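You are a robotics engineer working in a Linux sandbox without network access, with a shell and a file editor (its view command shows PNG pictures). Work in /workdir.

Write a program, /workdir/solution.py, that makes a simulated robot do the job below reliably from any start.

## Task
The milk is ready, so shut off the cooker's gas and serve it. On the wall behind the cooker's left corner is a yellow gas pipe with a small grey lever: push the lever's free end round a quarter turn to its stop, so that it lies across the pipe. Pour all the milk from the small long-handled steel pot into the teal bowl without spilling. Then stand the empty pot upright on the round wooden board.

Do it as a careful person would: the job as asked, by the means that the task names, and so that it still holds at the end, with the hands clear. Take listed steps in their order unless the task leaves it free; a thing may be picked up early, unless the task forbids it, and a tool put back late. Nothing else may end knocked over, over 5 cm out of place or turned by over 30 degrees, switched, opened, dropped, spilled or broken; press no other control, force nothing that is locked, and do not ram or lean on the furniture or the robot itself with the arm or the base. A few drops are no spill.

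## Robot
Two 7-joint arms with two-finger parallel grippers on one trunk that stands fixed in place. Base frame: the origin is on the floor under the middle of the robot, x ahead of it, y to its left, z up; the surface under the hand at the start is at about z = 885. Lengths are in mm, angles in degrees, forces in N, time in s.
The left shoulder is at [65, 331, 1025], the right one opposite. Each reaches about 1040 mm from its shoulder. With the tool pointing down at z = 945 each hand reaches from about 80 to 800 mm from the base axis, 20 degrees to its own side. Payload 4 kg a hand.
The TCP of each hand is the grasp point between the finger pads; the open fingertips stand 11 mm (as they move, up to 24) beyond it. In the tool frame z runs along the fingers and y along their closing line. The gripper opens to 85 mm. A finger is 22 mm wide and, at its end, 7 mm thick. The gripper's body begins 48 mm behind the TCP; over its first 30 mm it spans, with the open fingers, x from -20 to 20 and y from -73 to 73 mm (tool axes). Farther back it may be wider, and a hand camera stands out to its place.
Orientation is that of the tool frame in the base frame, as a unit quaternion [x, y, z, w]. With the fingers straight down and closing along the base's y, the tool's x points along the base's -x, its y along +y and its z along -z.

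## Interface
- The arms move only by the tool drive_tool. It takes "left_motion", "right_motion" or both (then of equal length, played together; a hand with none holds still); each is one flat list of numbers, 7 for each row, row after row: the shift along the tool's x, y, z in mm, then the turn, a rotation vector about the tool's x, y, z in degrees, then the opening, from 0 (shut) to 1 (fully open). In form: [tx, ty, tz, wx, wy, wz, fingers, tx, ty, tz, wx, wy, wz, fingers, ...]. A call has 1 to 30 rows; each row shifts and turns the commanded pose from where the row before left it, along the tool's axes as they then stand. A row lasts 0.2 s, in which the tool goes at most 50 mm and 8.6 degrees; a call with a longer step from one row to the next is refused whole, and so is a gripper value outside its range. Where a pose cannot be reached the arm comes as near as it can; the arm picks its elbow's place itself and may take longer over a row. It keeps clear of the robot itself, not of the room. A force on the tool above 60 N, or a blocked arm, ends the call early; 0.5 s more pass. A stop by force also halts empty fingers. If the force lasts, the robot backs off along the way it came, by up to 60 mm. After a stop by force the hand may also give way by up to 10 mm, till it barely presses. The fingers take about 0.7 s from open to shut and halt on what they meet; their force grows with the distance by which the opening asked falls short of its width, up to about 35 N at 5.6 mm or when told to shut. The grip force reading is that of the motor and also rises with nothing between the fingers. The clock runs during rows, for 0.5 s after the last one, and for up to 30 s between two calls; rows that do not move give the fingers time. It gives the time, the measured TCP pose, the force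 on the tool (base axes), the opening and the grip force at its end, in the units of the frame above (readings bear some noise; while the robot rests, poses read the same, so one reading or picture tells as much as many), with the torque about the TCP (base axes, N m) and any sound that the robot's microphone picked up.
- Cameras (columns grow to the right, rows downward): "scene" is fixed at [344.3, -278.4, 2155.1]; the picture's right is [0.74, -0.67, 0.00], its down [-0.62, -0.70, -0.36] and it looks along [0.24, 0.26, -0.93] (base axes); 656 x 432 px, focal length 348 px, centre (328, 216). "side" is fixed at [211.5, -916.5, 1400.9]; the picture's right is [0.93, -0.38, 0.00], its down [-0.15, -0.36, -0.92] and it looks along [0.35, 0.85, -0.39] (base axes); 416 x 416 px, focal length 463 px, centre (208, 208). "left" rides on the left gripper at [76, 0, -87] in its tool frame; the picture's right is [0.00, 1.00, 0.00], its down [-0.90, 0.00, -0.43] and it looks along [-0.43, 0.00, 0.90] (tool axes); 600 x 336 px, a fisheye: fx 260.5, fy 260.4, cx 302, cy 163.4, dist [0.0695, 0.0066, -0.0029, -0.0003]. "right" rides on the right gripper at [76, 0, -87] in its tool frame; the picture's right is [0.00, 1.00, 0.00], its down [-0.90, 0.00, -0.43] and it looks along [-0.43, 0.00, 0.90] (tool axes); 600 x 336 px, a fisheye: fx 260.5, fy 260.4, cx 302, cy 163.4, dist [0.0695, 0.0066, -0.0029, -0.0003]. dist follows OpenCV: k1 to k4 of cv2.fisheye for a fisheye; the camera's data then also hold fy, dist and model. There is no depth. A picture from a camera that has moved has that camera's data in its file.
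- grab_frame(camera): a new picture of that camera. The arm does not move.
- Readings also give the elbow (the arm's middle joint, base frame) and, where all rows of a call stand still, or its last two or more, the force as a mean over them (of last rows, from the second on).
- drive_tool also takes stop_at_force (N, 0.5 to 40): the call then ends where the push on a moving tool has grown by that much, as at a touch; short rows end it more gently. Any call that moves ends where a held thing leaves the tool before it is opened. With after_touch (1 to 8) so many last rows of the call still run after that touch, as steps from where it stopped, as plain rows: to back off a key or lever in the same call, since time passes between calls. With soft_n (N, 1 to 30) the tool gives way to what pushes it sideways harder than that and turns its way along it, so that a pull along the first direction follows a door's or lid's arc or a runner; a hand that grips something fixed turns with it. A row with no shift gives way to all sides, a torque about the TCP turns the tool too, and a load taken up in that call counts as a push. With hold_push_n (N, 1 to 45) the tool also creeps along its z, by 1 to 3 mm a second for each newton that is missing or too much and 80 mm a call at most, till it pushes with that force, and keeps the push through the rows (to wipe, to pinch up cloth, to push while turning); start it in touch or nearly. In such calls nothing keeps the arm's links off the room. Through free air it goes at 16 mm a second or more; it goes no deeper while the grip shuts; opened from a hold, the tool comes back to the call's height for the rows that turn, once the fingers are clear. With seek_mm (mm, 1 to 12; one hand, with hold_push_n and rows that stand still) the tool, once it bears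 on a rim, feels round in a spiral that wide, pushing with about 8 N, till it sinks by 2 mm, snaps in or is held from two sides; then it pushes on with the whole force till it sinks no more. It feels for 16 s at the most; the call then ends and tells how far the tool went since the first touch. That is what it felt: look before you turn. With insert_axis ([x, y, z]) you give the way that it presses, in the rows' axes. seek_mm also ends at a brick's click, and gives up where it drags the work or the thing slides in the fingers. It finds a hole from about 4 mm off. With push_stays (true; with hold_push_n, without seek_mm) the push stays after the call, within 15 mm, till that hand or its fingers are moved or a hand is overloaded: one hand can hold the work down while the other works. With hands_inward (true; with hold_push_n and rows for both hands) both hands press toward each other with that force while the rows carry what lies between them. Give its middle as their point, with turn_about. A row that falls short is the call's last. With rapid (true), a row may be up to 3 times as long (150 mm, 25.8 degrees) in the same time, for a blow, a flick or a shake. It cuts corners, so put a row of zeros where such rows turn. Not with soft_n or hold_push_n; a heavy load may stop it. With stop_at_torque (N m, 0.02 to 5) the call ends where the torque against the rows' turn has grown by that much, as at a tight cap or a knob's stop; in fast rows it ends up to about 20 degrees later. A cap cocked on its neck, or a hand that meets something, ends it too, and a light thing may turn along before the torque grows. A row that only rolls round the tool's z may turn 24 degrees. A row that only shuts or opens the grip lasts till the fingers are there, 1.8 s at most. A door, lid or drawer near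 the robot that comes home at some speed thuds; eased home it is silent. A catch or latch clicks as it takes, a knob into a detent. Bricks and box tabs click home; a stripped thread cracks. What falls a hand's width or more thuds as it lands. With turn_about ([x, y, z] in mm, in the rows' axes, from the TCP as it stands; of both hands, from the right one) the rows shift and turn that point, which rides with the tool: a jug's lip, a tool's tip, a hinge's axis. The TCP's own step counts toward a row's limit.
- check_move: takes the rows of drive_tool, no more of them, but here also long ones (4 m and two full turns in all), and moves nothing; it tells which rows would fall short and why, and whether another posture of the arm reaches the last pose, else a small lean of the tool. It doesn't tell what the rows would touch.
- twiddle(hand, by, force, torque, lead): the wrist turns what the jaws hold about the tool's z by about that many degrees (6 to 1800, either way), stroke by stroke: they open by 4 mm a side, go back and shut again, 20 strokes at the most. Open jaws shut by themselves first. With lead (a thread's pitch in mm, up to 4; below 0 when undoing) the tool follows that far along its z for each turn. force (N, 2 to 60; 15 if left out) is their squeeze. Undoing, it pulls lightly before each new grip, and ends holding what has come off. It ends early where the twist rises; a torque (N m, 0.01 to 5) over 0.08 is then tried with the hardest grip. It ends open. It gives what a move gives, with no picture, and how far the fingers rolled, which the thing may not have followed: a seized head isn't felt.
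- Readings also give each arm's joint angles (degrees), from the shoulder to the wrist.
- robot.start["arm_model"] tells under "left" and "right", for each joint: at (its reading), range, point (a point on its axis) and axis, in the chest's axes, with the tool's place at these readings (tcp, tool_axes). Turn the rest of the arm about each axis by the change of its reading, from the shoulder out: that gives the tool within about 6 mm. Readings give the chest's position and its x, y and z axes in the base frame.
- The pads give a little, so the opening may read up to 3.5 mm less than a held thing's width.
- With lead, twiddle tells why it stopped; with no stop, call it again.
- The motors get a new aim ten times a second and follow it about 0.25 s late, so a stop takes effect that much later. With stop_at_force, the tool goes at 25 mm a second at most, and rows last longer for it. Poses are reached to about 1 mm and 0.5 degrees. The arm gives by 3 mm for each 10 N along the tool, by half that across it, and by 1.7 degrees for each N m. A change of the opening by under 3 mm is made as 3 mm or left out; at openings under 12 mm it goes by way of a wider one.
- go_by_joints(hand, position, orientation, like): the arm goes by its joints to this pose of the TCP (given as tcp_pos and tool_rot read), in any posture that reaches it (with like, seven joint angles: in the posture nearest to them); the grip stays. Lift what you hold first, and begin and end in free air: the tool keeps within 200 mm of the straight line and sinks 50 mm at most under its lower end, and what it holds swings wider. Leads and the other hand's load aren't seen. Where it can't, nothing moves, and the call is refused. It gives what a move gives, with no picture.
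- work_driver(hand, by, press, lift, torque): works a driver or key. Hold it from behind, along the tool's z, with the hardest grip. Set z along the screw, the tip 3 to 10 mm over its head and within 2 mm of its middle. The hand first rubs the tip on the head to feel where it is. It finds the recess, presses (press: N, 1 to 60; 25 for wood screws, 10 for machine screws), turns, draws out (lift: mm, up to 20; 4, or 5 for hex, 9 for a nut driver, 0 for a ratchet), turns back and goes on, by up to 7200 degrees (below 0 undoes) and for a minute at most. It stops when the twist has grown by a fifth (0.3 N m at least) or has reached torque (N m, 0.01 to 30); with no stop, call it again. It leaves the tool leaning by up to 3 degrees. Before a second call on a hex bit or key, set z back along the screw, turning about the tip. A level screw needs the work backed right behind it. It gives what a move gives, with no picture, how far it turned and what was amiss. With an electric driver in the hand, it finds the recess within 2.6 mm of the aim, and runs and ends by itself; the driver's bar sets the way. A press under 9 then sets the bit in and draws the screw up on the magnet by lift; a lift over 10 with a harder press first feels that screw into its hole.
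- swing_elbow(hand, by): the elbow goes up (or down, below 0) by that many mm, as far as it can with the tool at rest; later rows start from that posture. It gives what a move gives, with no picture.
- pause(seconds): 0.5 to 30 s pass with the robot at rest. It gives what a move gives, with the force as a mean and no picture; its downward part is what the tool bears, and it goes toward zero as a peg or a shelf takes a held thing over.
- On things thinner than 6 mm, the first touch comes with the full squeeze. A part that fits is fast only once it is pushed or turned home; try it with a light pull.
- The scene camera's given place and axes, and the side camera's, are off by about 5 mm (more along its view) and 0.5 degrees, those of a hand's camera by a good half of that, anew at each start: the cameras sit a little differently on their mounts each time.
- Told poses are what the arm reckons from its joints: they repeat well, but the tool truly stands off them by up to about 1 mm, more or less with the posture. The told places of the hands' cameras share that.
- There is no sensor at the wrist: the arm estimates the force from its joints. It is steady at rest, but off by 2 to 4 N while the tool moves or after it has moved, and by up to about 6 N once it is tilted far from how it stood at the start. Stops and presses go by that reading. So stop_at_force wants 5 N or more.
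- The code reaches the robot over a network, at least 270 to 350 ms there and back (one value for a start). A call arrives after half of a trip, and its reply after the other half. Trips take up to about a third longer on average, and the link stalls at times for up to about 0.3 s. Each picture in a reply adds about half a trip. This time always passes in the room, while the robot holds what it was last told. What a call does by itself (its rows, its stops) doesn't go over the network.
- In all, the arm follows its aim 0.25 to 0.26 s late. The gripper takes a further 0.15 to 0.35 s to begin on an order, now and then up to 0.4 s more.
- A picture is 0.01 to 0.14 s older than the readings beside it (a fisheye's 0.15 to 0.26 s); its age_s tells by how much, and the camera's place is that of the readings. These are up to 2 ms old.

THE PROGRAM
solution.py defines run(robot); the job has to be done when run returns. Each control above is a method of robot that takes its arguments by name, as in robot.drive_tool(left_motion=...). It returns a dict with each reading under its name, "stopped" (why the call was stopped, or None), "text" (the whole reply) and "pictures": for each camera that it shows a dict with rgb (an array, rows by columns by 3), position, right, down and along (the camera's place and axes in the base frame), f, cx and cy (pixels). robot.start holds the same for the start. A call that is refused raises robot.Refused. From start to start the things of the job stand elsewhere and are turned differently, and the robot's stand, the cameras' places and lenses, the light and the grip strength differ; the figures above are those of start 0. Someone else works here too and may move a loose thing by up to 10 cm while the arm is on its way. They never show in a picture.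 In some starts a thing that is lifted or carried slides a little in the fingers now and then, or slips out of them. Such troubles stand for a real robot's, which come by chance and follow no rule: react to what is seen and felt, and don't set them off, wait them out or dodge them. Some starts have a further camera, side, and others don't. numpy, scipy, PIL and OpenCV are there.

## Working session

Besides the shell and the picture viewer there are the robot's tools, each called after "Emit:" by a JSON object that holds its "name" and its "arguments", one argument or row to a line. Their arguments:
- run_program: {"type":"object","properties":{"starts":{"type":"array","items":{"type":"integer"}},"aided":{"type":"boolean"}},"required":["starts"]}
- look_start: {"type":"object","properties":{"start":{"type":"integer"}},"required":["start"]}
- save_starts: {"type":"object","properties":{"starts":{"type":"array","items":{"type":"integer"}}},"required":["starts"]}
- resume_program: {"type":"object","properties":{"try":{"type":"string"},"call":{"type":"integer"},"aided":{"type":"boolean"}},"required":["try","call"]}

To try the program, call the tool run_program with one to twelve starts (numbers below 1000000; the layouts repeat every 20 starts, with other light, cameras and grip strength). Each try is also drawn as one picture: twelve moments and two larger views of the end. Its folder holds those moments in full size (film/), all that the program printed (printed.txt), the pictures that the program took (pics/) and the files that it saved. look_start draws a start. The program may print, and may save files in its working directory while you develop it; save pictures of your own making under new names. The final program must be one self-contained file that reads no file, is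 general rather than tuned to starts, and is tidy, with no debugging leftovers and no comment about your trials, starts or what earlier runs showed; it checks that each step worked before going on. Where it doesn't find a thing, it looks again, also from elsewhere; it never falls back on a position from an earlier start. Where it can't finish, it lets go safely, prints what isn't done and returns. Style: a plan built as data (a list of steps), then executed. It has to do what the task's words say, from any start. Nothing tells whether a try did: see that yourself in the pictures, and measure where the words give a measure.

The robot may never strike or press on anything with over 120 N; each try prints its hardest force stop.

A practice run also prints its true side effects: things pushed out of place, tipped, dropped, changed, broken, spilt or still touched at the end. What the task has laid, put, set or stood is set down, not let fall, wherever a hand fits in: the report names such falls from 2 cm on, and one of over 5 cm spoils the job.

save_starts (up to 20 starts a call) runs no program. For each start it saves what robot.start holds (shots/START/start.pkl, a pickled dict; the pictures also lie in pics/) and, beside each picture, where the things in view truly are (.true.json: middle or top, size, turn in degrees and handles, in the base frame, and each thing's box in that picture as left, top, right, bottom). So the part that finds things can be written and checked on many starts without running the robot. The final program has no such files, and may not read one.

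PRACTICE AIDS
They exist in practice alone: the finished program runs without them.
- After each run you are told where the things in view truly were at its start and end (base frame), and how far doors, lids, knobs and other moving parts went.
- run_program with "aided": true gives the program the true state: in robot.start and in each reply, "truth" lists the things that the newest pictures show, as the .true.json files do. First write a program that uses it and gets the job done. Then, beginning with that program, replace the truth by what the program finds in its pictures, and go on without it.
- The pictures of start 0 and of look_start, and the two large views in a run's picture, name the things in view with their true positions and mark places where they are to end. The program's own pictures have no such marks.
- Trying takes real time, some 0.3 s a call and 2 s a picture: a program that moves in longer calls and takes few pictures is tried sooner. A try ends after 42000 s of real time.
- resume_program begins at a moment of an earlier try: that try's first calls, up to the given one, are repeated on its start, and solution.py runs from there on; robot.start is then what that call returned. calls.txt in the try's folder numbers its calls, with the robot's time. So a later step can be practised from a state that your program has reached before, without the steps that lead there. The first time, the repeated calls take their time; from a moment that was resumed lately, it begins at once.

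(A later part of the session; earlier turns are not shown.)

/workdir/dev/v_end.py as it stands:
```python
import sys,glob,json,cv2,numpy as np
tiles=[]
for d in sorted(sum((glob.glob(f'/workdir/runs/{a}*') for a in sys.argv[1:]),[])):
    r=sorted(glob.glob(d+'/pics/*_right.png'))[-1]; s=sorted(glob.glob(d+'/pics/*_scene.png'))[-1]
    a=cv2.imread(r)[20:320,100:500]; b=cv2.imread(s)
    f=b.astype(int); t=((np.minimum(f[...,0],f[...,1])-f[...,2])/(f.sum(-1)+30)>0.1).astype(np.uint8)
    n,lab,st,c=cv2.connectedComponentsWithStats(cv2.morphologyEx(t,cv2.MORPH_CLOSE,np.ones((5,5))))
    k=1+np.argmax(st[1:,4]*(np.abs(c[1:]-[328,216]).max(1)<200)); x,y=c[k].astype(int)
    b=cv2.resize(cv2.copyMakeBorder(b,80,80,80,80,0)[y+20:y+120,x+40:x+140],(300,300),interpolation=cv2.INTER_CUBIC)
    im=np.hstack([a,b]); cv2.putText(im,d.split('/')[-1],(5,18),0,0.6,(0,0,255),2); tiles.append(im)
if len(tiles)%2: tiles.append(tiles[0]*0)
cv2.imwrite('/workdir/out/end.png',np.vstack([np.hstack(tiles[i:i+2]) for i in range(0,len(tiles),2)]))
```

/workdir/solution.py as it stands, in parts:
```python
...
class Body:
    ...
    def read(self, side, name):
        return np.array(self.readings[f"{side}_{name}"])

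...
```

Emit:
{"name": "run_program", "arguments": {
  "starts": [161,166,167,171,172,173,174,175,177,179,185,189]
}}

```text
start 161: the program ran to its end; ended at 223 s after 104 calls; force stops 0; side effects: none; picture: runs/044_start161/film.png
truly, at the start (base frame, mm): cooker gas valve middle [828.0, 460.0, 1035.0], turned to 90.0 degrees (shut 0.0, open 90.0); small pot middle [685.0, -90.0, 948.0], turned 0.0 degrees; bowl middle [369.0, -368.0, 922.0], turned 180.0 degrees; round serving board middle [560.0, -360.0, 898.0], turned -90.0 degrees; french door lever middle [220.0, 526.0, 930.0], turned to -0.0 degrees (shut 0.0, open 40.0); right french door middle [494.0, 555.0, 972.0], turned to 96.0 degrees (shut 0.0, open 100.0); front right burner knob middle [290.0, -150.0, 815.0], turned to 0.0 degrees (shut 0.0, open 160.0); kettle lid middle [457.0, 193.0, 1022.0], turned 80.0 degrees; ignition button middle [296.0, -80.0, 815.0], slid to -0.0 (shut 0.0, open 4.0); stove kettle middle [455.0, 180.0, 1002.0], turned 80.0 degrees; back right burner knob middle [290.0, 15.0, 815.0], turned to 0.0 degrees (shut 0.0, open 160.0)
truly, at the end (base frame, mm): cooker gas valve middle [828.0, 445.0, 1020.0], turned to -0.0 degrees (shut 0.0, open 90.0); small pot middle [564.0, -363.0, 939.0], turned -30.0 degrees; bowl middle [369.0, -368.0, 922.0], turned 180.0 degrees; round serving board middle [560.0, -360.0, 898.0], turned -90.0 degrees; right french door middle [494.0, 555.0, 972.0], turned to 96.0 degrees (shut 0.0, open 100.0); front right burner knob middle [290.0, -150.0, 815.0], turned to 0.0 degrees (shut 0.0, open 160.0); kettle lid middle [457.0, 193.0, 1022.0], turned 80.0 degrees; ignition button middle [296.0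, -80.0, 815.0], slid to -0.0 (shut 0.0, open 4.0); oil bottle middle [700.0, -440.0, 1005.0], turned -90.0 degrees; stove kettle middle [455.0, 180.0, 1002.0], turned 80.0 degrees; vinegar bottle middle [700.0, -510.0, 1000.0], turned -80.0 degrees; detergent pump middle [444.0, -722.0, 1220.0], slid to -0.0 (shut 0.0, open 12.0); hand cream tube middle [545.0, -695.0, 965.0], turned -90.0 degrees; pudding box middle [595.0, -675.0, 945.0], turned -80.0 degrees; small basket middle [570.0, -685.0, 933.0], turned -90.0 degrees
truly, parts that move: cooker gas valve turns from 0 (shut) to 90 (open) degrees: 90 at the start, -0 to 90 on the way, -0 at the end; french door lever turns from 0 (shut) to 40 (open) degrees: -0 at the start, -0 to -0 on the way, -0 at the end; right french door turns from 0 (shut) to 100 (open) degrees: 96 at the start, 96 to 96 on the way, 96 at the end; front right burner knob turns from 0 (shut) to 160 (open) degrees: 0 at the start, 0 to 0 on the way, 0 at the end; ignition button slides from 0 (shut) to 4 (open) mm: -0 at the start, -0 to -0 on the way, -0 at the end; back right burner knob turns from 0 (shut) to 160 (open) degrees: 0 at the start, 0 to 0 on the way, 0 at the end; back left burner knob turns from 0 (shut) to 160 (open) degrees: 0 at the start, 0 to 0 on the way, 0 at the end; detergent pump slides from 0 (shut) to 12 (open) mm: -0 at the start, -0 to -0 on the way, -0 at the end
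done: find the cooker
done: shut the gas valve
done: pour the milk into the bowl
done: stand the pot on the board
  trouble: the milk is not to be seen in the bowl
done: see the milk in the bowl

start 166: the program ran to its end; ended at 208 s after 97 calls; force stops 0; side effects: none; picture: runs/044_start166/film.png
truly, at the start (base frame, mm): cooker gas valve middle [878.0, 460.0, 1035.0], turned to 90.0 degrees (shut 0.0, open 90.0); small pot middle [735.0, -90.0, 948.0], turned 0.0 degrees; bowl middle [421.0, -433.0, 922.0], turned -20.0 degrees; round serving board middle [616.0, -492.0, 898.0], turned 179.0 degrees; french door lever middle [270.0, 526.0, 930.0], turned to -0.0 degrees (shut 0.0, open 40.0); front right burner knob middle [340.0, -150.0, 815.0], turned to 0.0 degrees (shut 0.0, open 160.0); ignition button middle [346.0, -80.0, 815.0], slid to -0.0 (shut 0.0, open 4.0); right french door middle [544.0, 555.0, 972.0], turned to 96.0 degrees (shut 0.0, open 100.0); kettle lid middle [507.0, 193.0, 1022.0], turned 80.0 degrees; back right burner knob middle [340.0, 15.0, 815.0], turned to 0.0 degrees (shut 0.0, open 160.0); stove kettle middle [505.0, 180.0, 1002.0], turned 80.0 degrees
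truly, at the end (base frame, mm): cooker gas valve middle [878.0, 445.0, 1020.0], turned to -0.0 degrees (shut 0.0, open 90.0); small pot middle [620.0, -494.0, 939.0], turned -19.0 degrees; bowl middle [421.0, -433.0, 922.0], turned -20.0 degrees; round serving board middle [616.0, -492.0, 898.0], turned 179.0 degrees; right french door middle [544.0, 555.0, 972.0], turned to 96.0 degrees (shut 0.0, open 100.0); detergent pump middle [494.0, -722.0, 1220.0], slid to -0.0 (shut 0.0, open 12.0); kettle lid middle [507.0, 193.0, 1022.0], turned 80.0 degrees; front right burner knob middle [340.0, -150.0, 815.0], turned to 0.0 degrees (shut 0.0, open 160.0); stove kettle middle [505.0, 180.0, 1002.0], turned 80.0 degrees; hand cream tube middle [657.0, -695.0, 965.0], turned -90.0 degrees; small basket middle [682.0, -685.0, 933.0], turned -90.0 degrees; ignition button middle [346.0, -80.0, 815.0], slid to -0.0 (shut 0.0, open 4.0); pudding box middle [707.0, -675.0, 945.0], turned -80.0 degrees; oil bottle middle [812.0, -440.0, 1005.0], turned -90.0 degrees
truly, parts that move: cooker gas valve turns from 0 (shut) to 90 (open) degrees: 90 at the start, -0 to 90 on the way, -0 at the end; french door lever turns from 0 (shut) to 40 (open) degrees: -0 at the start, -0 to -0 on the way, -0 at the end; front right burner knob turns from 0 (shut) to 160 (open) degrees: 0 at the start, 0 to 0 on the way, 0 at the end; ignition button slides from 0 (shut) to 4 (open) mm: -0 at the start, -0 to -0 on the way, -0 at the end; right french door turns from 0 (shut) to 100 (open) degrees: 96 at the start, 96 to 96 on the way, 96 at the end; back right burner knob turns from 0 (shut) to 160 (open) degrees: 0 at the start, 0 to 0 on the way, 0 at the end; back left burner knob turns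 from 0 (shut) to 160 (open) degrees: 0 at the start, 0 to 0 on the way, 0 at the end; detergent pump slides from 0 (shut) to 12 (open) mm: -0 at the start, -0 to -0 on the way, -0 at the end
done: find the cooker
done: shut the gas valve
done: pour the milk into the bowl
done: stand the pot on the board
  trouble: the milk is not to be seen in the bowl
done: see the milk in the bowl

start 167: the program ran to its end; ended at 221 s after 101 calls; force stops 0; side effects: none; picture: runs/044_start167/film.png
truly, at the start (base frame, mm): cooker gas valve middle [778.0, 510.0, 1035.0], turned to 90.0 degrees (shut 0.0, open 90.0); small pot middle [635.0, -40.0, 948.0], turned 0.0 degrees; bowl middle [341.0, -376.0, 922.0], turned 81.0 degrees; round serving board middle [608.0, -387.0, 898.0], turned 89.0 degrees; kettle lid middle [407.0, 243.0, 1022.0], turned 80.0 degrees; stove kettle middle [405.0, 230.0, 1002.0], turned 80.0 degrees; back left burner knob middle [240.0, 160.0, 815.0], turned to 0.0 degrees (shut 0.0, open 160.0); front left burner knob middle [240.0, 230.0, 815.0], turned to 0.0 degrees (shut 0.0, open 160.0); front right burner knob middle [240.0, -100.0, 815.0], turned to 0.0 degrees (shut 0.0, open 160.0); ignition button middle [246.0, -30.0, 815.0], slid to -0.0 (shut 0.0, open 4.0); back right burner knob middle [240.0, 65.0, 815.0], turned to 0.0 degrees (shut 0.0, open 160.0); oven knob middle [240.0, 315.0, 815.0], turned to 0.0 degrees (shut 0.0, open 210.0)
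truly, at the end (base frame, mm): cooker gas valve middle [778.0, 495.0, 1020.0], turned to -0.0 degrees (shut 0.0, open 90.0); small pot middle [607.0, -387.0, 939.0], turned 44.0 degrees; bowl middle [341.0, -376.0, 922.0], turned 81.0 degrees; round serving board middle [608.0, -387.0, 898.0], turned 89.0 degrees; right french door middle [444.0, 605.0, 972.0], turned to 96.0 degrees (shut 0.0, open 100.0); detergent pump middle [394.0, -672.0, 1220.0], slid to -0.0 (shut 0.0, open 12.0); kettle lid middle [407.0, 243.0, 1022.0], turned 80.0 degrees; front right burner knob middle [240.0, -100.0, 815.0], turned to 0.0 degrees (shut 0.0, open 160.0); stove kettle middle [405.0, 230.0, 1002.0], turned 80.0 degrees; ignition button middle [246.0, -30.0, 815.0], slid to -0.0 (shut 0.0, open 4.0); hand cream tube middle [586.0, -645.0, 965.0], turned -90.0 degrees
truly, parts that move: cooker gas valve turns from 0 (shut) to 90 (open) degrees: 90 at the start, -0 to 90 on the way, -0 at the end; back left burner knob turns from 0 (shut) to 160 (open) degrees: 0 at the start, 0 to 0 on the way, 0 at the end; front left burner knob turns from 0 (shut) to 160 (open) degrees: 0 at the start, 0 to 0 on the way, 0 at the end; front right burner knob turns from 0 (shut) to 160 (open) degrees: 0 at the start, 0 to 0 on the way, 0 at the end; ignition button slides from 0 (shut) to 4 (open) mm: -0 at the start, -0 to -0 on the way, -0 at the end; back right burner knob turns from 0 (shut) to 160 (open) degrees: 0 at the start, 0 to 0 on the way, 0 at the end; oven knob turns from 0 (shut) to 210 (open) degrees: 0 at the start, 0 to 0 on the way, 0 at the end; right french door turns from 0 (shut) to 100 (open) degrees: 96 at the start, 96 to 96 on the way, 96 at the end
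done: find the cooker
done: shut the gas valve
done: pour the milk into the bowl
done: stand the pot on the board
  trouble: the milk is not to be seen in the bowl
done: see the milk in the bowl

start 171: the program ran to its end; ended at 171 s after 78 calls; force stops 0; side effects: none; picture: runs/044_start171/film.png
truly, at the start (base frame, mm): cooker gas valve middle [828.0, 460.0, 1035.0], turned to 90.0 degrees (shut 0.0, open 90.0); small pot middle [685.0, -90.0, 948.0], turned 0.0 degrees; bowl middle [461.0, -375.0, 922.0], turned 146.0 degrees; round serving board middle [671.0, -322.0, 898.0], turned 7.0 degrees; kettle lid middle [457.0, 193.0, 1022.0], turned 80.0 degrees; stove kettle middle [455.0, 180.0, 1002.0], turned 80.0 degrees; front left burner knob middle [290.0, 180.0, 815.0], turned to 0.0 degrees (shut 0.0, open 160.0); oven knob middle [290.0, 265.0, 815.0], turned to 0.0 degrees (shut 0.0, open 210.0); ignition button middle [296.0, -80.0, 815.0], slid to -0.0 (shut 0.0, open 4.0); front right burner knob middle [290.0, -150.0, 815.0], turned to 0.0 degrees (shut 0.0, open 160.0); back left burner knob middle [290.0, 110.0, 815.0], turned to 0.0 degrees (shut 0.0, open 160.0); back right burner knob middle [290.0, 15.0, 815.0], turned to 0.0 degrees (shut 0.0, open 160.0); french door lever middle [220.0, 526.0, 930.0], turned to -0.0 degrees (shut 0.0, open 40.0)
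truly, at the end (base frame, mm): cooker gas valve middle [828.0, 445.0, 1020.0], turned to -0.0 degrees (shut 0.0, open 90.0); small pot middle [667.0, -326.0, 939.0], turned 1.0 degrees; bowl middle [461.0, -375.0, 922.0], turned 146.0 degrees; round serving board middle [671.0, -322.0, 898.0], turned 7.0 degrees; oil bottle middle [808.0, -440.0, 1005.0], turned -90.0 degrees; vinegar bottle middle [808.0, -510.0, 1000.0], turned -80.0 degrees; right french door middle [494.0, 555.0, 972.0], turned to 96.0 degrees (shut 0.0, open 100.0); pudding box middle [703.0, -675.0, 945.0], turned -80.0 degrees; fig jam jar middle [828.0, -595.0, 947.0], turned -90.0 degrees; small basket middle [678.0, -685.0, 933.0], turned -90.0 degrees; hand cream tube middle [653.0, -695.0, 965.0], turned -90.0 degrees; kettle lid middle [457.0, 193.0, 1022.0], turned 80.0 degrees; water heater gas valve middle [828.0, -720.0, 1105.0], turned to 90.0 degrees (shut 0.0, open 90.0); stove kettle middle [455.0, 180.0, 1002.0], turned 80.0 degrees; pot curtain middle [315.0, -478.0, 802.0], slid to 0.0 (shut 0.0, open 43.0); detergent pump middle [444.0, -722.0, 1220.0], slid to -0.0 (shut 0.0, open 12.0)
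truly, parts that move: cooker gas valve turns from 0 (shut) to 90 (open) degrees: 90 at the start, -0 to 90 on the way, -0 at the end; front left burner knob turns from 0 (shut) to 160 (open) degrees: 0 at the start, 0 to 0 on the way, 0 at the end; oven knob turns from 0 (shut) to 210 (open) degrees: 0 at the start, 0 to 0 on the way, 0 at the end; ignition button slides from 0 (shut) to 4 (open) mm: -0 at the start, -0 to -0 on the way, -0 at the end; front right burner knob turns from 0 (shut) to 160 (open) degrees: 0 at the start, 0 to 0 on the way, 0 at the end; back left burner knob turns from 0 (shut) to 160 (open) degrees: 0 at the start, 0 to 0 on the way, 0 at the end; back right burner knob turns from 0 (shut) to 160 (open) degrees: 0 at the start, 0 to 0 on the way, 0 at the end; french door lever turns from 0 (shut) to 40 (open) degrees: -0 at the start, -0 to -0 on the way, -0 at the end
done: find the cooker
done: shut the gas valve
done: pour the milk into the bowl
done: stand the pot on the board
done: see the milk in the bowl

start 172: the program ran to its end; ended at 188 s after 91 calls; force stops 0; side effects: none; picture: runs/044_start172/film.png
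truly, at the start (base frame, mm): cooker gas valve middle [828.0, 460.0, 1035.0], turned to 90.0 degrees (shut 0.0, open 90.0); small pot middle [685.0, -90.0, 948.0], turned 0.0 degrees; bowl middle [336.0, -338.0, 922.0], turned -92.0 degrees; round serving board middle [529.0, -371.0, 898.0], turned -16.0 degrees; kettle lid middle [457.0, 193.0, 1022.0], turned 80.0 degrees; stove kettle middle [455.0, 180.0, 1002.0], turned 80.0 degrees; front left burner knob middle [290.0, 180.0, 815.0], turned to 0.0 degrees (shut 0.0, open 160.0); back left burner knob middle [290.0, 110.0, 815.0], turned to 0.0 degrees (shut 0.0, open 160.0); ignition button middle [296.0, -80.0, 815.0], slid to -0.0 (shut 0.0, open 4.0); oven knob middle [290.0, 265.0, 815.0], turned to 0.0 degrees (shut 0.0, open 210.0); front right burner knob middle [290.0, -150.0, 815.0], turned to 0.0 degrees (shut 0.0, open 160.0); back right burner knob middle [290.0, 15.0, 815.0], turned to 0.0 degrees (shut 0.0, open 160.0)
truly, at the end (base frame, mm): cooker gas valve middle [828.0, 445.0, 1020.0], turned to -0.0 degrees (shut 0.0, open 90.0); small pot middle [535.0, -375.0, 939.0], turned -19.0 degrees; bowl middle [336.0, -338.0, 922.0], turned -92.0 degrees; round serving board middle [529.0, -371.0, 898.0], turned -16.0 degrees; right french door middle [494.0, 555.0, 972.0], turned to 96.0 degrees (shut 0.0, open 100.0); front right burner knob middle [290.0, -150.0, 815.0], turned to 0.0 degrees (shut 0.0, open 160.0); ignition button middle [296.0, -80.0, 815.0], slid to -0.0 (shut 0.0, open 4.0); kettle lid middle [457.0, 193.0, 1022.0], turned 80.0 degrees; stove kettle middle [455.0, 180.0, 1002.0], turned 80.0 degrees; oil bottle middle [685.0, -440.0, 1005.0], turned -90.0 degrees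; vinegar bottle middle [685.0, -510.0, 1000.0], turned -80.0 degrees; detergent pump middle [444.0, -722.0, 1220.0], slid to -0.0 (shut 0.0, open 12.0); back right burner knob middle [290.0, 15.0, 815.0], turned to 0.0 degrees (shut 0.0, open 160.0)
truly, parts that move: cooker gas valve turns from 0 (shut) to 90 (open) degrees: 90 at the start, -0 to 90 on the way, -0 at the end; front left burner knob turns from 0 (shut) to 160 (open) degrees: 0 at the start, 0 to 0 on the way, 0 at the end; back left burner knob turns from 0 (shut) to 160 (open) degrees: 0 at the start, 0 to 0 on the way, 0 at the end; ignition button slides from 0 (shut) to 4 (open) mm: -0 at the start, -0 to -0 on the way, -0 at the end; oven knob turns from 0 (shut) to 210 (open) degrees: 0 at the start, 0 to 0 on the way, 0 at the end; front right burner knob turns from 0 (shut) to 160 (open) degrees: 0 at the start, 0 to 0 on the way, 0 at the end; back right burner knob turns from 0 (shut) to 160 (open) degrees: 0 at the start, 0 to 0 on the way, 0 at the end; right french door turns from 0 (shut) to 100 (open) degrees: 96 at the start, 96 to 96 on the way, 96 at the end
done: find the cooker
done: shut the gas valve
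done: pour the milk into the bowl
done: stand the pot on the board
  trouble: the milk is not to be seen in the bowl
done: see the milk in the bowl

start 173: the program ran to its end; ended at 186 s after 89 calls; force stops 0; side effects: none; picture: runs/044_start173/film.png
truly, at the start (base frame, mm): cooker gas valve middle [778.0, 460.0, 1035.0], turned to 90.0 degrees (shut 0.0, open 90.0); small pot middle [635.0, -90.0, 948.0], turned 0.0 degrees; bowl middle [274.0, -330.0, 922.0], turned -90.0 degrees; round serving board middle [462.0, -394.0, 898.0], turned 170.0 degrees; kettle lid middle [407.0, 193.0, 1022.0], turned 80.0 degrees; stove kettle middle [405.0, 180.0, 1002.0], turned 80.0 degrees; front left burner knob middle [240.0, 180.0, 815.0], turned to 0.0 degrees (shut 0.0, open 160.0); back left burner knob middle [240.0, 110.0, 815.0], turned to 0.0 degrees (shut 0.0, open 160.0); oven knob middle [240.0, 265.0, 815.0], turned to 0.0 degrees (shut 0.0, open 210.0); ignition button middle [246.0, -80.0, 815.0], slid to -0.0 (shut 0.0, open 4.0); back right burner knob middle [240.0, 15.0, 815.0], turned to 0.0 degrees (shut 0.0, open 160.0); front right burner knob middle [240.0, -150.0, 815.0], turned to 0.0 degrees (shut 0.0, open 160.0)
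truly, at the end (base frame, mm): cooker gas valve middle [778.0, 445.0, 1020.0], turned to -0.0 degrees (shut 0.0, open 90.0); small pot middle [461.0, -392.0, 939.0], turned 14.0 degrees; bowl middle [274.0, -330.0, 922.0], turned -90.0 degrees; round serving board middle [462.0, -394.0, 898.0], turned 170.0 degrees; right french door middle [444.0, 555.0, 972.0], turned to 96.0 degrees (shut 0.0, open 100.0); front right burner knob middle [240.0, -150.0, 815.0], turned to 0.0 degrees (shut 0.0, open 160.0); pot curtain middle [265.0, -478.0, 802.0], slid to 0.0 (shut 0.0, open 43.0); ignition button middle [246.0, -80.0, 815.0], slid to -0.0 (shut 0.0, open 4.0); kettle lid middle [407.0, 193.0, 1022.0], turned 80.0 degrees; stove kettle middle [405.0, 180.0, 1002.0], turned 80.0 degrees; oil bottle middle [604.0, -440.0, 1005.0], turned -90.0 degrees; vinegar bottle middle [604.0, -510.0, 1000.0], turned -80.0 degrees; back right burner knob middle [240.0, 15.0, 815.0], turned to 0.0 degrees (shut 0.0, open 160.0)
truly, parts that move: cooker gas valve turns from 0 (shut) to 90 (open) degrees: 90 at the start, -0 to 90 on the way, -0 at the end; front left burner knob turns from 0 (shut) to 160 (open) degrees: 0 at the start, 0 to 0 on the way, 0 at the end; back left burner knob turns from 0 (shut) to 160 (open) degrees: 0 at the start, 0 to 0 on the way, 0 at the end; oven knob turns from 0 (shut) to 210 (open) degrees: 0 at the start, 0 to 0 on the way, 0 at the end; ignition button slides from 0 (shut) to 4 (open) mm: -0 at the start, -0 to -0 on the way, -0 at the end; back right burner knob turns from 0 (shut) to 160 (open) degrees: 0 at the start, 0 to 0 on the way, 0 at the end; front right burner knob turns from 0 (shut) to 160 (open) degrees: 0 at the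 start, 0 to 0 on the way, 0 at the end; right french door turns from 0 (shut) to 100 (open) degrees: 96 at the start, 96 to 96 on the way, 96 at the end
done: find the cooker
done: shut the gas valve
done: pour the milk into the bowl
done: stand the pot on the board
  trouble: the milk is not to be seen in the bowl
done: see the milk in the bowl

start 174: the program ran to its end; ended at 191 s after 88 calls; force stops 0; side effects: none; picture: runs/044_start174/film.png
truly, at the start (base frame, mm): cooker gas valve middle [828.0, 510.0, 1035.0], turned to 90.0 degrees (shut 0.0, open 90.0); small pot middle [685.0, -40.0, 948.0], turned 0.0 degrees; bowl middle [350.0, -300.0, 922.0], turned -79.0 degrees; round serving board middle [579.0, -385.0, 898.0], turned 131.0 degrees; french door lever middle [220.0, 576.0, 930.0], turned to -0.0 degrees (shut 0.0, open 40.0); kettle lid middle [457.0, 243.0, 1022.0], turned 80.0 degrees; right french door middle [494.0, 605.0, 972.0], turned to 96.0 degrees (shut 0.0, open 100.0); stove kettle middle [455.0, 230.0, 1002.0], turned 80.0 degrees; front right burner knob middle [290.0, -100.0, 815.0], turned to 0.0 degrees (shut 0.0, open 160.0); ignition button middle [296.0, -30.0, 815.0], slid to -0.0 (shut 0.0, open 4.0); back right burner knob middle [290.0, 65.0, 815.0], turned to 0.0 degrees (shut 0.0, open 160.0)
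truly, at the end (base frame, mm): cooker gas valve middle [828.0, 495.0, 1020.0], turned to -0.0 degrees (shut 0.0, open 90.0); small pot middle [579.0, -387.0, 939.0], turned 16.0 degrees; bowl middle [350.0, -300.0, 922.0], turned -79.0 degrees; round serving board middle [579.0, -385.0, 898.0], turned 131.0 degrees; oil bottle middle [761.0, -390.0, 1005.0], turned -90.0 degrees; vinegar bottle middle [761.0, -460.0, 1000.0], turned -80.0 degrees; right french door middle [494.0, 605.0, 972.0], turned to 96.0 degrees (shut 0.0, open 100.0); pudding box middle [656.0, -625.0, 945.0], turned -80.0 degrees; hand cream tube middle [606.0, -645.0, 965.0], turned -90.0 degrees; small basket middle [631.0, -635.0, 933.0], turned -90.0 degrees; pot curtain middle [315.0, -428.0, 802.0], slid to 0.0 (shut 0.0, open 43.0); fig jam jar middle [781.0, -545.0, 947.0], turned -90.0 degrees; kettle lid middle [457.0, 243.0, 1022.0], turned 80.0 degrees; detergent pump middle [444.0, -672.0, 1220.0], slid to -0.0 (shut 0.0, open 12.0); stove kettle middle [455.0, 230.0, 1002.0], turned 80.0 degrees; front right burner knob middle [290.0, -100.0, 815.0], turned to 0.0 degrees (shut 0.0, open 160.0)
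truly, parts that move: cooker gas valve turns from 0 (shut) to 90 (open) degrees: 90 at the start, -0 to 90 on the way, -0 at the end; french door lever turns from 0 (shut) to 40 (open) degrees: -0 at the start, -0 to -0 on the way, -0 at the end; right french door turns from 0 (shut) to 100 (open) degrees: 96 at the start, 96 to 96 on the way, 96 at the end; front right burner knob turns from 0 (shut) to 160 (open) degrees: 0 at the start, 0 to 0 on the way, 0 at the end; ignition button slides from 0 (shut) to 4 (open) mm: -0 at the start, -0 to -0 on the way, -0 at the end; back right burner knob turns from 0 (shut) to 160 (open) degrees: 0 at the start, 0 to 0 on the way, 0 at the end; back left burner knob turns from 0 (shut) to 160 (open) degrees: 0 at the start, 0 to 0 on the way, 0 at the end; pot curtain slides from 0 (shut) to 43 (open) mm: 0 at the start, 0 to 0 on the way, 0 at the end
done: find the cooker
done: shut the gas valve
done: pour the milk into the bowl
done: stand the pot on the board
done: see the milk in the bowl

start 175: the program ran to its end; ended at 201 s after 91 calls; force stops 0; side effects: none; picture: runs/044_start175/film.png
truly, at the start (base frame, mm): cooker gas valve middle [878.0, 460.0, 1035.0], turned to 90.0 degrees (shut 0.0, open 90.0); small pot middle [735.0, -90.0, 948.0], turned 0.0 degrees; bowl middle [409.0, -391.0, 922.0], turned -120.0 degrees; round serving board middle [622.0, -305.0, 898.0], turned 85.0 degrees; kettle lid middle [507.0, 193.0, 1022.0], turned 80.0 degrees; stove kettle middle [505.0, 180.0, 1002.0], turned 80.0 degrees; front left burner knob middle [340.0, 180.0, 815.0], turned to 0.0 degrees (shut 0.0, open 160.0); ignition button middle [346.0, -80.0, 815.0], slid to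 -0.0 (shut 0.0, open 4.0); front right burner knob middle [340.0, -150.0, 815.0], turned to 0.0 degrees (shut 0.0, open 160.0); oven knob middle [340.0, 265.0, 815.0], turned to 0.0 degrees (shut 0.0, open 210.0); back left burner knob middle [340.0, 110.0, 815.0], turned to 0.0 degrees (shut 0.0, open 160.0); back right burner knob middle [340.0, 15.0, 815.0], turned to 0.0 degrees (shut 0.0, open 160.0); french door lever middle [270.0, 526.0, 930.0], turned to -0.0 degrees (shut 0.0, open 40.0)
truly, at the end (base frame, mm): cooker gas valve middle [878.0, 445.0, 1020.0], turned to -0.0 degrees (shut 0.0, open 90.0); small pot middle [624.0, -305.0, 939.0], turned -30.0 degrees; bowl middle [409.0, -391.0, 922.0], turned -120.0 degrees; round serving board middle [622.0, -305.0, 898.0], turned 85.0 degrees; oil bottle middle [749.0, -440.0, 1005.0], turned -90.0 degrees; right french door middle [544.0, 555.0, 972.0], turned to 96.0 degrees (shut 0.0, open 100.0); vinegar bottle middle [749.0, -510.0, 1000.0], turned -80.0 degrees; front right burner knob middle [340.0, -150.0, 815.0], turned to 0.0 degrees (shut 0.0, open 160.0); kettle lid middle [507.0, 193.0, 1022.0], turned 80.0 degrees; ignition button middle [346.0, -80.0, 815.0], slid to -0.0 (shut 0.0, open 4.0); stove kettle middle [505.0, 180.0, 1002.0], turned 80.0 degrees; fig jam jar middle [769.0, -595.0, 947.0], turned -90.0 degrees; back right burner knob middle [340.0, 15.0, 815.0], turned to 0.0 degrees (shut 0.0, open 160.0)
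truly, parts that move: cooker gas valve turns from 0 (shut) to 90 (open) degrees: 90 at the start, -0 to 90 on the way, -0 at the end; front left burner knob turns from 0 (shut) to 160 (open) degrees: 0 at the start, 0 to 0 on the way, 0 at the end; ignition button slides from 0 (shut) to 4 (open) mm: -0 at the start, -0 to -0 on the way, -0 at the end; front right burner knob turns from 0 (shut) to 160 (open) degrees: 0 at the start, 0 to 0 on the way, 0 at the end; oven knob turns from 0 (shut) to 210 (open) degrees: 0 at the start, 0 to 0 on the way, 0 at the end; back left burner knob turns from 0 (shut) to 160 (open) degrees: 0 at the start, 0 to 0 on the way, 0 at the end; back right burner knob turns from 0 (shut) to 160 (open) degrees: 0 at the start, 0 to 0 on the way, 0 at the end; french door lever turns from 0 (shut) to 40 (open) degrees: -0 at the start, -0 to -0 on the way, -0 at the end
done: find the cooker
done: shut the gas valve
done: pour the milk into the bowl
done: stand the pot on the board
done: see the milk in the bowl

start 177: the program ran to its end; ended at 186 s after 86 calls; force stops 0; side effects: none; picture: runs/044_start177/film.png
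truly, at the start (base frame, mm): cooker gas valve middle [878.0, 560.0, 1035.0], turned to 90.0 degrees (shut 0.0, open 90.0); small pot middle [735.0, 10.0, 948.0], turned 0.0 degrees; bowl middle [461.0, -414.0, 922.0], turned 100.0 degrees; round serving board middle [696.0, -214.0, 898.0], turned 106.0 degrees; kettle lid middle [507.0, 293.0, 1022.0], turned 80.0 degrees; stove kettle middle [505.0, 280.0, 1002.0], turned 80.0 degrees; front left burner knob middle [340.0, 280.0, 815.0], turned to 0.0 degrees (shut 0.0, open 160.0); front right burner knob middle [340.0, -50.0, 815.0], turned to 0.0 degrees (shut 0.0, open 160.0); back left burner knob middle [340.0, 210.0, 815.0], turned to 0.0 degrees (shut 0.0, open 160.0); oven knob middle [340.0, 365.0, 815.0], turned to 0.0 degrees (shut 0.0, open 210.0); ignition button middle [346.0, 20.0, 815.0], slid to -0.0 (shut 0.0, open 4.0); back right burner knob middle [340.0, 115.0, 815.0], turned to 0.0 degrees (shut 0.0, open 160.0)
truly, at the end (base frame, mm): cooker gas valve middle [878.0, 545.0, 1020.0], turned to -0.0 degrees (shut 0.0, open 90.0); small pot middle [697.0, -211.0, 939.0], turned -31.0 degrees; bowl middle [461.0, -414.0, 922.0], turned 100.0 degrees; round serving board middle [696.0, -214.0, 898.0], turned 106.0 degrees; oil bottle middle [780.0, -371.0, 1005.0], turned -90.0 degrees; right french door middle [544.0, 655.0, 972.0], turned to 96.0 degrees (shut 0.0, open 100.0); vinegar bottle middle [780.0, -441.0, 1000.0], turned -80.0 degrees; kettle lid middle [507.0, 293.0, 1022.0], turned 80.0 degrees; stove kettle middle [505.0, 280.0, 1002.0], turned 80.0 degrees; ignition button middle [346.0, 20.0, 815.0], slid to -0.0 (shut 0.0, open 4.0); fig jam jar middle [800.0, -526.0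, 947.0], turned -90.0 degrees
truly, parts that move: cooker gas valve turns from 0 (shut) to 90 (open) degrees: 90 at the start, -0 to 90 on the way, -0 at the end; front left burner knob turns from 0 (shut) to 160 (open) degrees: 0 at the start, 0 to 0 on the way, 0 at the end; front right burner knob turns from 0 (shut) to 160 (open) degrees: 0 at the start, 0 to 0 on the way, 0 at the end; back left burner knob turns from 0 (shut) to 160 (open) degrees: 0 at the start, 0 to 0 on the way, 0 at the end; oven knob turns from 0 (shut) to 210 (open) degrees: 0 at the start, 0 to 0 on the way, 0 at the end; ignition button slides from 0 (shut) to 4 (open) mm: -0 at the start, -0 to -0 on the way, -0 at the end; back right burner knob turns from 0 (shut) to 160 (open) degrees: 0 at the start, 0 to 0 on the way, 0 at the end; right french door turns from 0 (shut) to 100 (open) degrees: 96 at the start, 96 to 96 on the way, 96 at the end
done: find the cooker
done: shut the gas valve
done: pour the milk into the bowl
done: stand the pot on the board
done: see the milk in the bowl

start 179: the program ran to its end; ended at 179 s after 85 calls; force stops 0; side effects: none; picture: runs/044_start179/film.png
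truly, at the start (base frame, mm): cooker gas valve middle [778.0, 460.0, 1035.0], turned to 90.0 degrees (shut 0.0, open 90.0); small pot middle [635.0, -90.0, 948.0], turned 0.0 degrees; bowl middle [310.0, -406.0, 922.0], turned 166.0 degrees; round serving board middle [496.0, -360.0, 898.0], turned -90.0 degrees; kettle lid middle [407.0, 193.0, 1022.0], turned 80.0 degrees; stove kettle middle [405.0, 180.0, 1002.0], turned 80.0 degrees; front left burner knob middle [240.0, 180.0, 815.0], turned to 0.0 degrees (shut 0.0, open 160.0); oven knob middle [240.0, 265.0, 815.0], turned to 0.0 degrees (shut 0.0, open 210.0); back left burner knob middle [240.0, 110.0, 815.0], turned to 0.0 degrees (shut 0.0, open 160.0); ignition button middle [246.0, -80.0, 815.0], slid to -0.0 (shut 0.0, open 4.0); front right burner knob middle [240.0, -150.0, 815.0], turned to 0.0 degrees (shut 0.0, open 160.0); back right burner knob middle [240.0, 15.0, 815.0], turned to 0.0 degrees (shut 0.0, open 160.0); right french door middle [444.0, 555.0, 972.0], turned to 96.0 degrees (shut 0.0, open 100.0)
truly, at the end (base frame, mm): cooker gas valve middle [778.0, 445.0, 1020.0], turned to -0.0 degrees (shut 0.0, open 90.0); small pot middle [500.0, -367.0, 939.0], turned -30.0 degrees; bowl middle [310.0, -406.0, 922.0], turned 166.0 degrees; round serving board middle [496.0, -360.0, 898.0], turned -90.0 degrees; oil bottle middle [636.0, -440.0, 1005.0], turned -90.0 degrees; vinegar bottle middle [636.0, -510.0, 1000.0], turned -80.0 degrees; right french door middle [444.0, 555.0, 972.0], turned to 96.0 degrees (shut 0.0, open 100.0); fig jam jar middle [656.0, -595.0, 947.0], turned -90.0 degrees; kettle lid middle [407.0, 193.0, 1022.0], turned 80.0 degrees; front right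 burner knob middle [240.0, -150.0, 815.0], turned to 0.0 degrees (shut 0.0, open 160.0); pot curtain middle [265.0, -478.0, 802.0], slid to 0.0 (shut 0.0, open 43.0); stove kettle middle [405.0, 180.0, 1002.0], turned 80.0 degrees; ignition button middle [246.0, -80.0, 815.0], slid to -0.0 (shut 0.0, open 4.0); pudding box middle [531.0, -675.0, 945.0], turned -80.0 degrees; small basket middle [506.0, -685.0, 933.0], turned -90.0 degrees; hand cream tube middle [481.0, -695.0, 965.0], turned -90.0 degrees
truly, parts that move: cooker gas valve turns from 0 (shut) to 90 (open) degrees: 90 at the start, -0 to 90 on the way, -0 at the end; front left burner knob turns from 0 (shut) to 160 (open) degrees: 0 at the start, 0 to 0 on the way, 0 at the end; oven knob turns from 0 (shut) to 210 (open) degrees: 0 at the start, 0 to 0 on the way, 0 at the end; back left burner knob turns from 0 (shut) to 160 (open) degrees: 0 at the start, 0 to 0 on the way, 0 at the end; ignition button slides from 0 (shut) to 4 (open) mm: -0 at the start, -0 to -0 on the way, -0 at the end; front right burner knob turns from 0 (shut) to 160 (open) degrees: 0 at the start, 0 to 0 on the way, 0 at the end; back right burner knob turns from 0 (shut) to 160 (open) degrees: 0 at the start, 0 to 0 on the way, 0 at the end; right french door turns from 0 (shut) to 100 (open) degrees: 96 at the start, 96 to 96 on the way, 96 at the end
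done: find the cooker
done: shut the gas valve
done: pour the milk into the bowl
done: stand the pot on the board
done: see the milk in the bowl

start 185: the program ran to its end; ended at 208 s after 102 calls; force stops 0; side effects: none; picture: runs/044_start185/film.png
truly, at the start (base frame, mm): cooker gas valve middle [878.0, 460.0, 1035.0], turned to 90.0 degrees (shut 0.0, open 90.0); small pot middle [735.0, -90.0, 948.0], turned 0.0 degrees; bowl middle [378.0, -330.0, 922.0], turned -90.0 degrees; round serving board middle [565.0, -415.0, 898.0], turned 7.0 degrees; french door lever middle [270.0, 526.0, 930.0], turned to -0.0 degrees (shut 0.0, open 40.0); kettle lid middle [507.0, 193.0, 1022.0], turned 80.0 degrees; ignition button middle [346.0, -80.0, 815.0], slid to -0.0 (shut 0.0, open 4.0); front right burner knob middle [340.0, -150.0, 815.0], turned to 0.0 degrees (shut 0.0, open 160.0); stove kettle middle [505.0, 180.0, 1002.0], turned 80.0 degrees; back right burner knob middle [340.0, 15.0, 815.0], turned to 0.0 degrees (shut 0.0, open 160.0); right french door middle [544.0, 555.0, 972.0], turned to 96.0 degrees (shut 0.0, open 100.0); back left burner knob middle [340.0, 110.0, 815.0], turned to 0.0 degrees (shut 0.0, open 160.0)
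truly, at the end (base frame, mm): cooker gas valve middle [878.0, 445.0, 1020.0], turned to -0.0 degrees (shut 0.0, open 90.0); small pot middle [573.0, -421.0, 939.0], turned -17.0 degrees; bowl middle [378.0, -330.0, 922.0], turned -90.0 degrees; round serving board middle [565.0, -415.0, 898.0], turned 7.0 degrees; right french door middle [544.0, 555.0, 972.0], turned to 96.0 degrees (shut 0.0, open 100.0); front right burner knob middle [340.0, -150.0, 815.0], turned to 0.0 degrees (shut 0.0, open 160.0); kettle lid middle [507.0, 193.0, 1022.0], turned 80.0 degrees; ignition button middle [346.0, -80.0, 815.0], slid to -0.0 (shut 0.0, open 4.0); stove kettle middle [505.0, 180.0, 1002.0], turned 80.0 degrees; oil bottle middle [708.0, -440.0, 1005.0], turned -90.0 degrees; vinegar bottle middle [708.0, -510.0, 1000.0], turned -80.0 degrees; detergent pump middle [494.0, -722.0, 1220.0], slid to -0.0 (shut 0.0, open 12.0); hand cream tube middle [553.0, -695.0, 965.0], turned -90.0 degrees; small basket middle [578.0, -685.0, 933.0], turned -90.0 degrees; pudding box middle [603.0, -675.0, 945.0], turned -80.0 degrees
truly, parts that move: cooker gas valve turns from 0 (shut) to 90 (open) degrees: 90 at the start, -0 to 90 on the way, -0 at the end; french door lever turns from 0 (shut) to 40 (open) degrees: -0 at the start, -0 to -0 on the way, -0 at the end; ignition button slides from 0 (shut) to 4 (open) mm: -0 at the start, -0 to -0 on the way, -0 at the end; front right burner knob turns from 0 (shut) to 160 (open) degrees: 0 at the start, 0 to 0 on the way, 0 at the end; back right burner knob turns from 0 (shut) to 160 (open) degrees: 0 at the start, 0 to 0 on the way, 0 at the end; right french door turns from 0 (shut) to 100 (open) degrees: 96 at the start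, 96 to 96 on the way, 96 at the end; back left burner knob turns from 0 (shut) to 160 (open) degrees: 0 at the start, 0 to 0 on the way, 0 at the end; front left burner knob turns from 0 (shut) to 160 (open) degrees: 0 at the start, 0 to 0 on the way, 0 at the end
done: find the cooker
done: shut the gas valve
done: pour the milk into the bowl
done: stand the pot on the board
  trouble: the milk is not to be seen in the bowl
done: see the milk in the bowl

start 189: the program ran to its end; ended at 183 s after 85 calls; force stops 0; side effects: none; picture: runs/044_start189/film.png
truly, at the start (base frame, mm): cooker gas valve middle [928.0, 410.0, 1035.0], turned to 90.0 degrees (shut 0.0, open 90.0); small pot middle [785.0, -140.0, 948.0], turned 0.0 degrees; bowl middle [523.0, -492.0, 922.0], turned 67.0 degrees; round serving board middle [717.0, -444.0, 898.0], turned 95.0 degrees; french door lever middle [320.0, 476.0, 930.0], turned to -0.0 degrees (shut 0.0, open 40.0); kettle lid middle [557.0, 143.0, 1022.0], turned 80.0 degrees; ignition button middle [396.0, -130.0, 815.0], slid to -0.0 (shut 0.0, open 4.0); stove kettle middle [555.0, 130.0, 1002.0], turned 80.0 degrees; front right burner knob middle [390.0, -200.0, 815.0], turned to 0.0 degrees (shut 0.0, open 160.0); back right burner knob middle [390.0, -35.0, 815.0], turned to 0.0 degrees (shut 0.0, open 160.0); right french door middle [594.0, 505.0, 972.0], turned to 96.0 degrees (shut 0.0, open 100.0)
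truly, at the end (base frame, mm): cooker gas valve middle [928.0, 395.0, 1020.0], turned to -0.0 degrees (shut 0.0, open 90.0); small pot middle [716.0, -449.0, 939.0], turned 1.0 degrees; bowl middle [523.0, -492.0, 922.0], turned 67.0 degrees; round serving board middle [717.0, -444.0, 898.0], turned 95.0 degrees; oil bottle middle [869.0, -490.0, 1005.0], turned -90.0 degrees; vinegar bottle middle [869.0, -560.0, 1000.0], turned -80.0 degrees; pudding box middle [764.0, -725.0, 945.0], turned -80.0 degrees; hand cream tube middle [714.0, -745.0, 965.0], turned -90.0 degrees; small basket middle [739.0, -735.0, 933.0], turned -90.0 degrees; right french door middle [594.0, 505.0, 972.0], turned to 96.0 degrees (shut 0.0, open 100.0); fig jam jar middle [889.0, -645.0, 947.0], turned -90.0 degrees; detergent pump middle [544.0, -772.0, 1220.0], slid to -0.0 (shut 0.0, open 12.0); pot curtain middle [415.0, -528.0, 802.0], slid to 0.0 (shut 0.0, open 43.0); kettle lid middle [557.0, 143.0, 1022.0], turned 80.0 degrees; stove kettle middle [555.0, 130.0, 1002.0], turned 80.0 degrees
truly, parts that move: cooker gas valve turns from 0 (shut) to 90 (open) degrees: 90 at the start, -0 to 90 on the way, -0 at the end; french door lever turns from 0 (shut) to 40 (open) degrees: -0 at the start, -0 to -0 on the way, -0 at the end; ignition button slides from 0 (shut) to 4 (open) mm: -0 at the start, -0 to -0 on the way, -0 at the end; front right burner knob turns from 0 (shut) to 160 (open) degrees: 0 at the start, 0 to 0 on the way, 0 at the end; back right burner knob turns from 0 (shut) to 160 (open) degrees: 0 at the start, 0 to 0 on the way, 0 at the end; right french door turns from 0 (shut) to 100 (open) degrees: 96 at the start, 96 to 96 on the way, 96 at the end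; back left burner knob turns from 0 (shut) to 160 (open) degrees: 0 at the start, 0 to 0 on the way, 0 at the end; front left burner knob turns from 0 (shut) to 160 (open) degrees: 0 at the start, 0 to 0 on the way, 0 at the end
done: find the cooker
done: shut the gas valve
done: pour the milk into the bowl
done: stand the pot on the board
done: see the milk in the bowl
```

```bash
cd /workdir/dev; python3 v_end.py 044; grep -l leant ../runs/044_*/*.txt; cmp ../solution.py ../runs/044_start161/solution.py && echo same file; python3 - <<'E'
import glob,cv2,numpy as np
# the hand camera's view of the pot after it was let go (check_pot), and of the held pot at its last look
tiles=[]
for d in sorted(glob.glob('/workdir/runs/044_*')):
    fs=sorted(glob.glob(d+'/pics/*_right.png'))
    extra='trouble' in open(d+'/printed.txt').read()
    im=cv2.imread(fs[-3 if extra else -2])[0:300,75:525].copy()
    cv2.putText(im,d[-3:],(5,18),0,0.6,(0,0,255),2); tiles.append(im)
cv2.imwrite('/workdir/out/pots.png',np.vstack([np.hstack(tiles[i:i+3]) for i in range(0,12,3)]))
E
```

```text
same file
```

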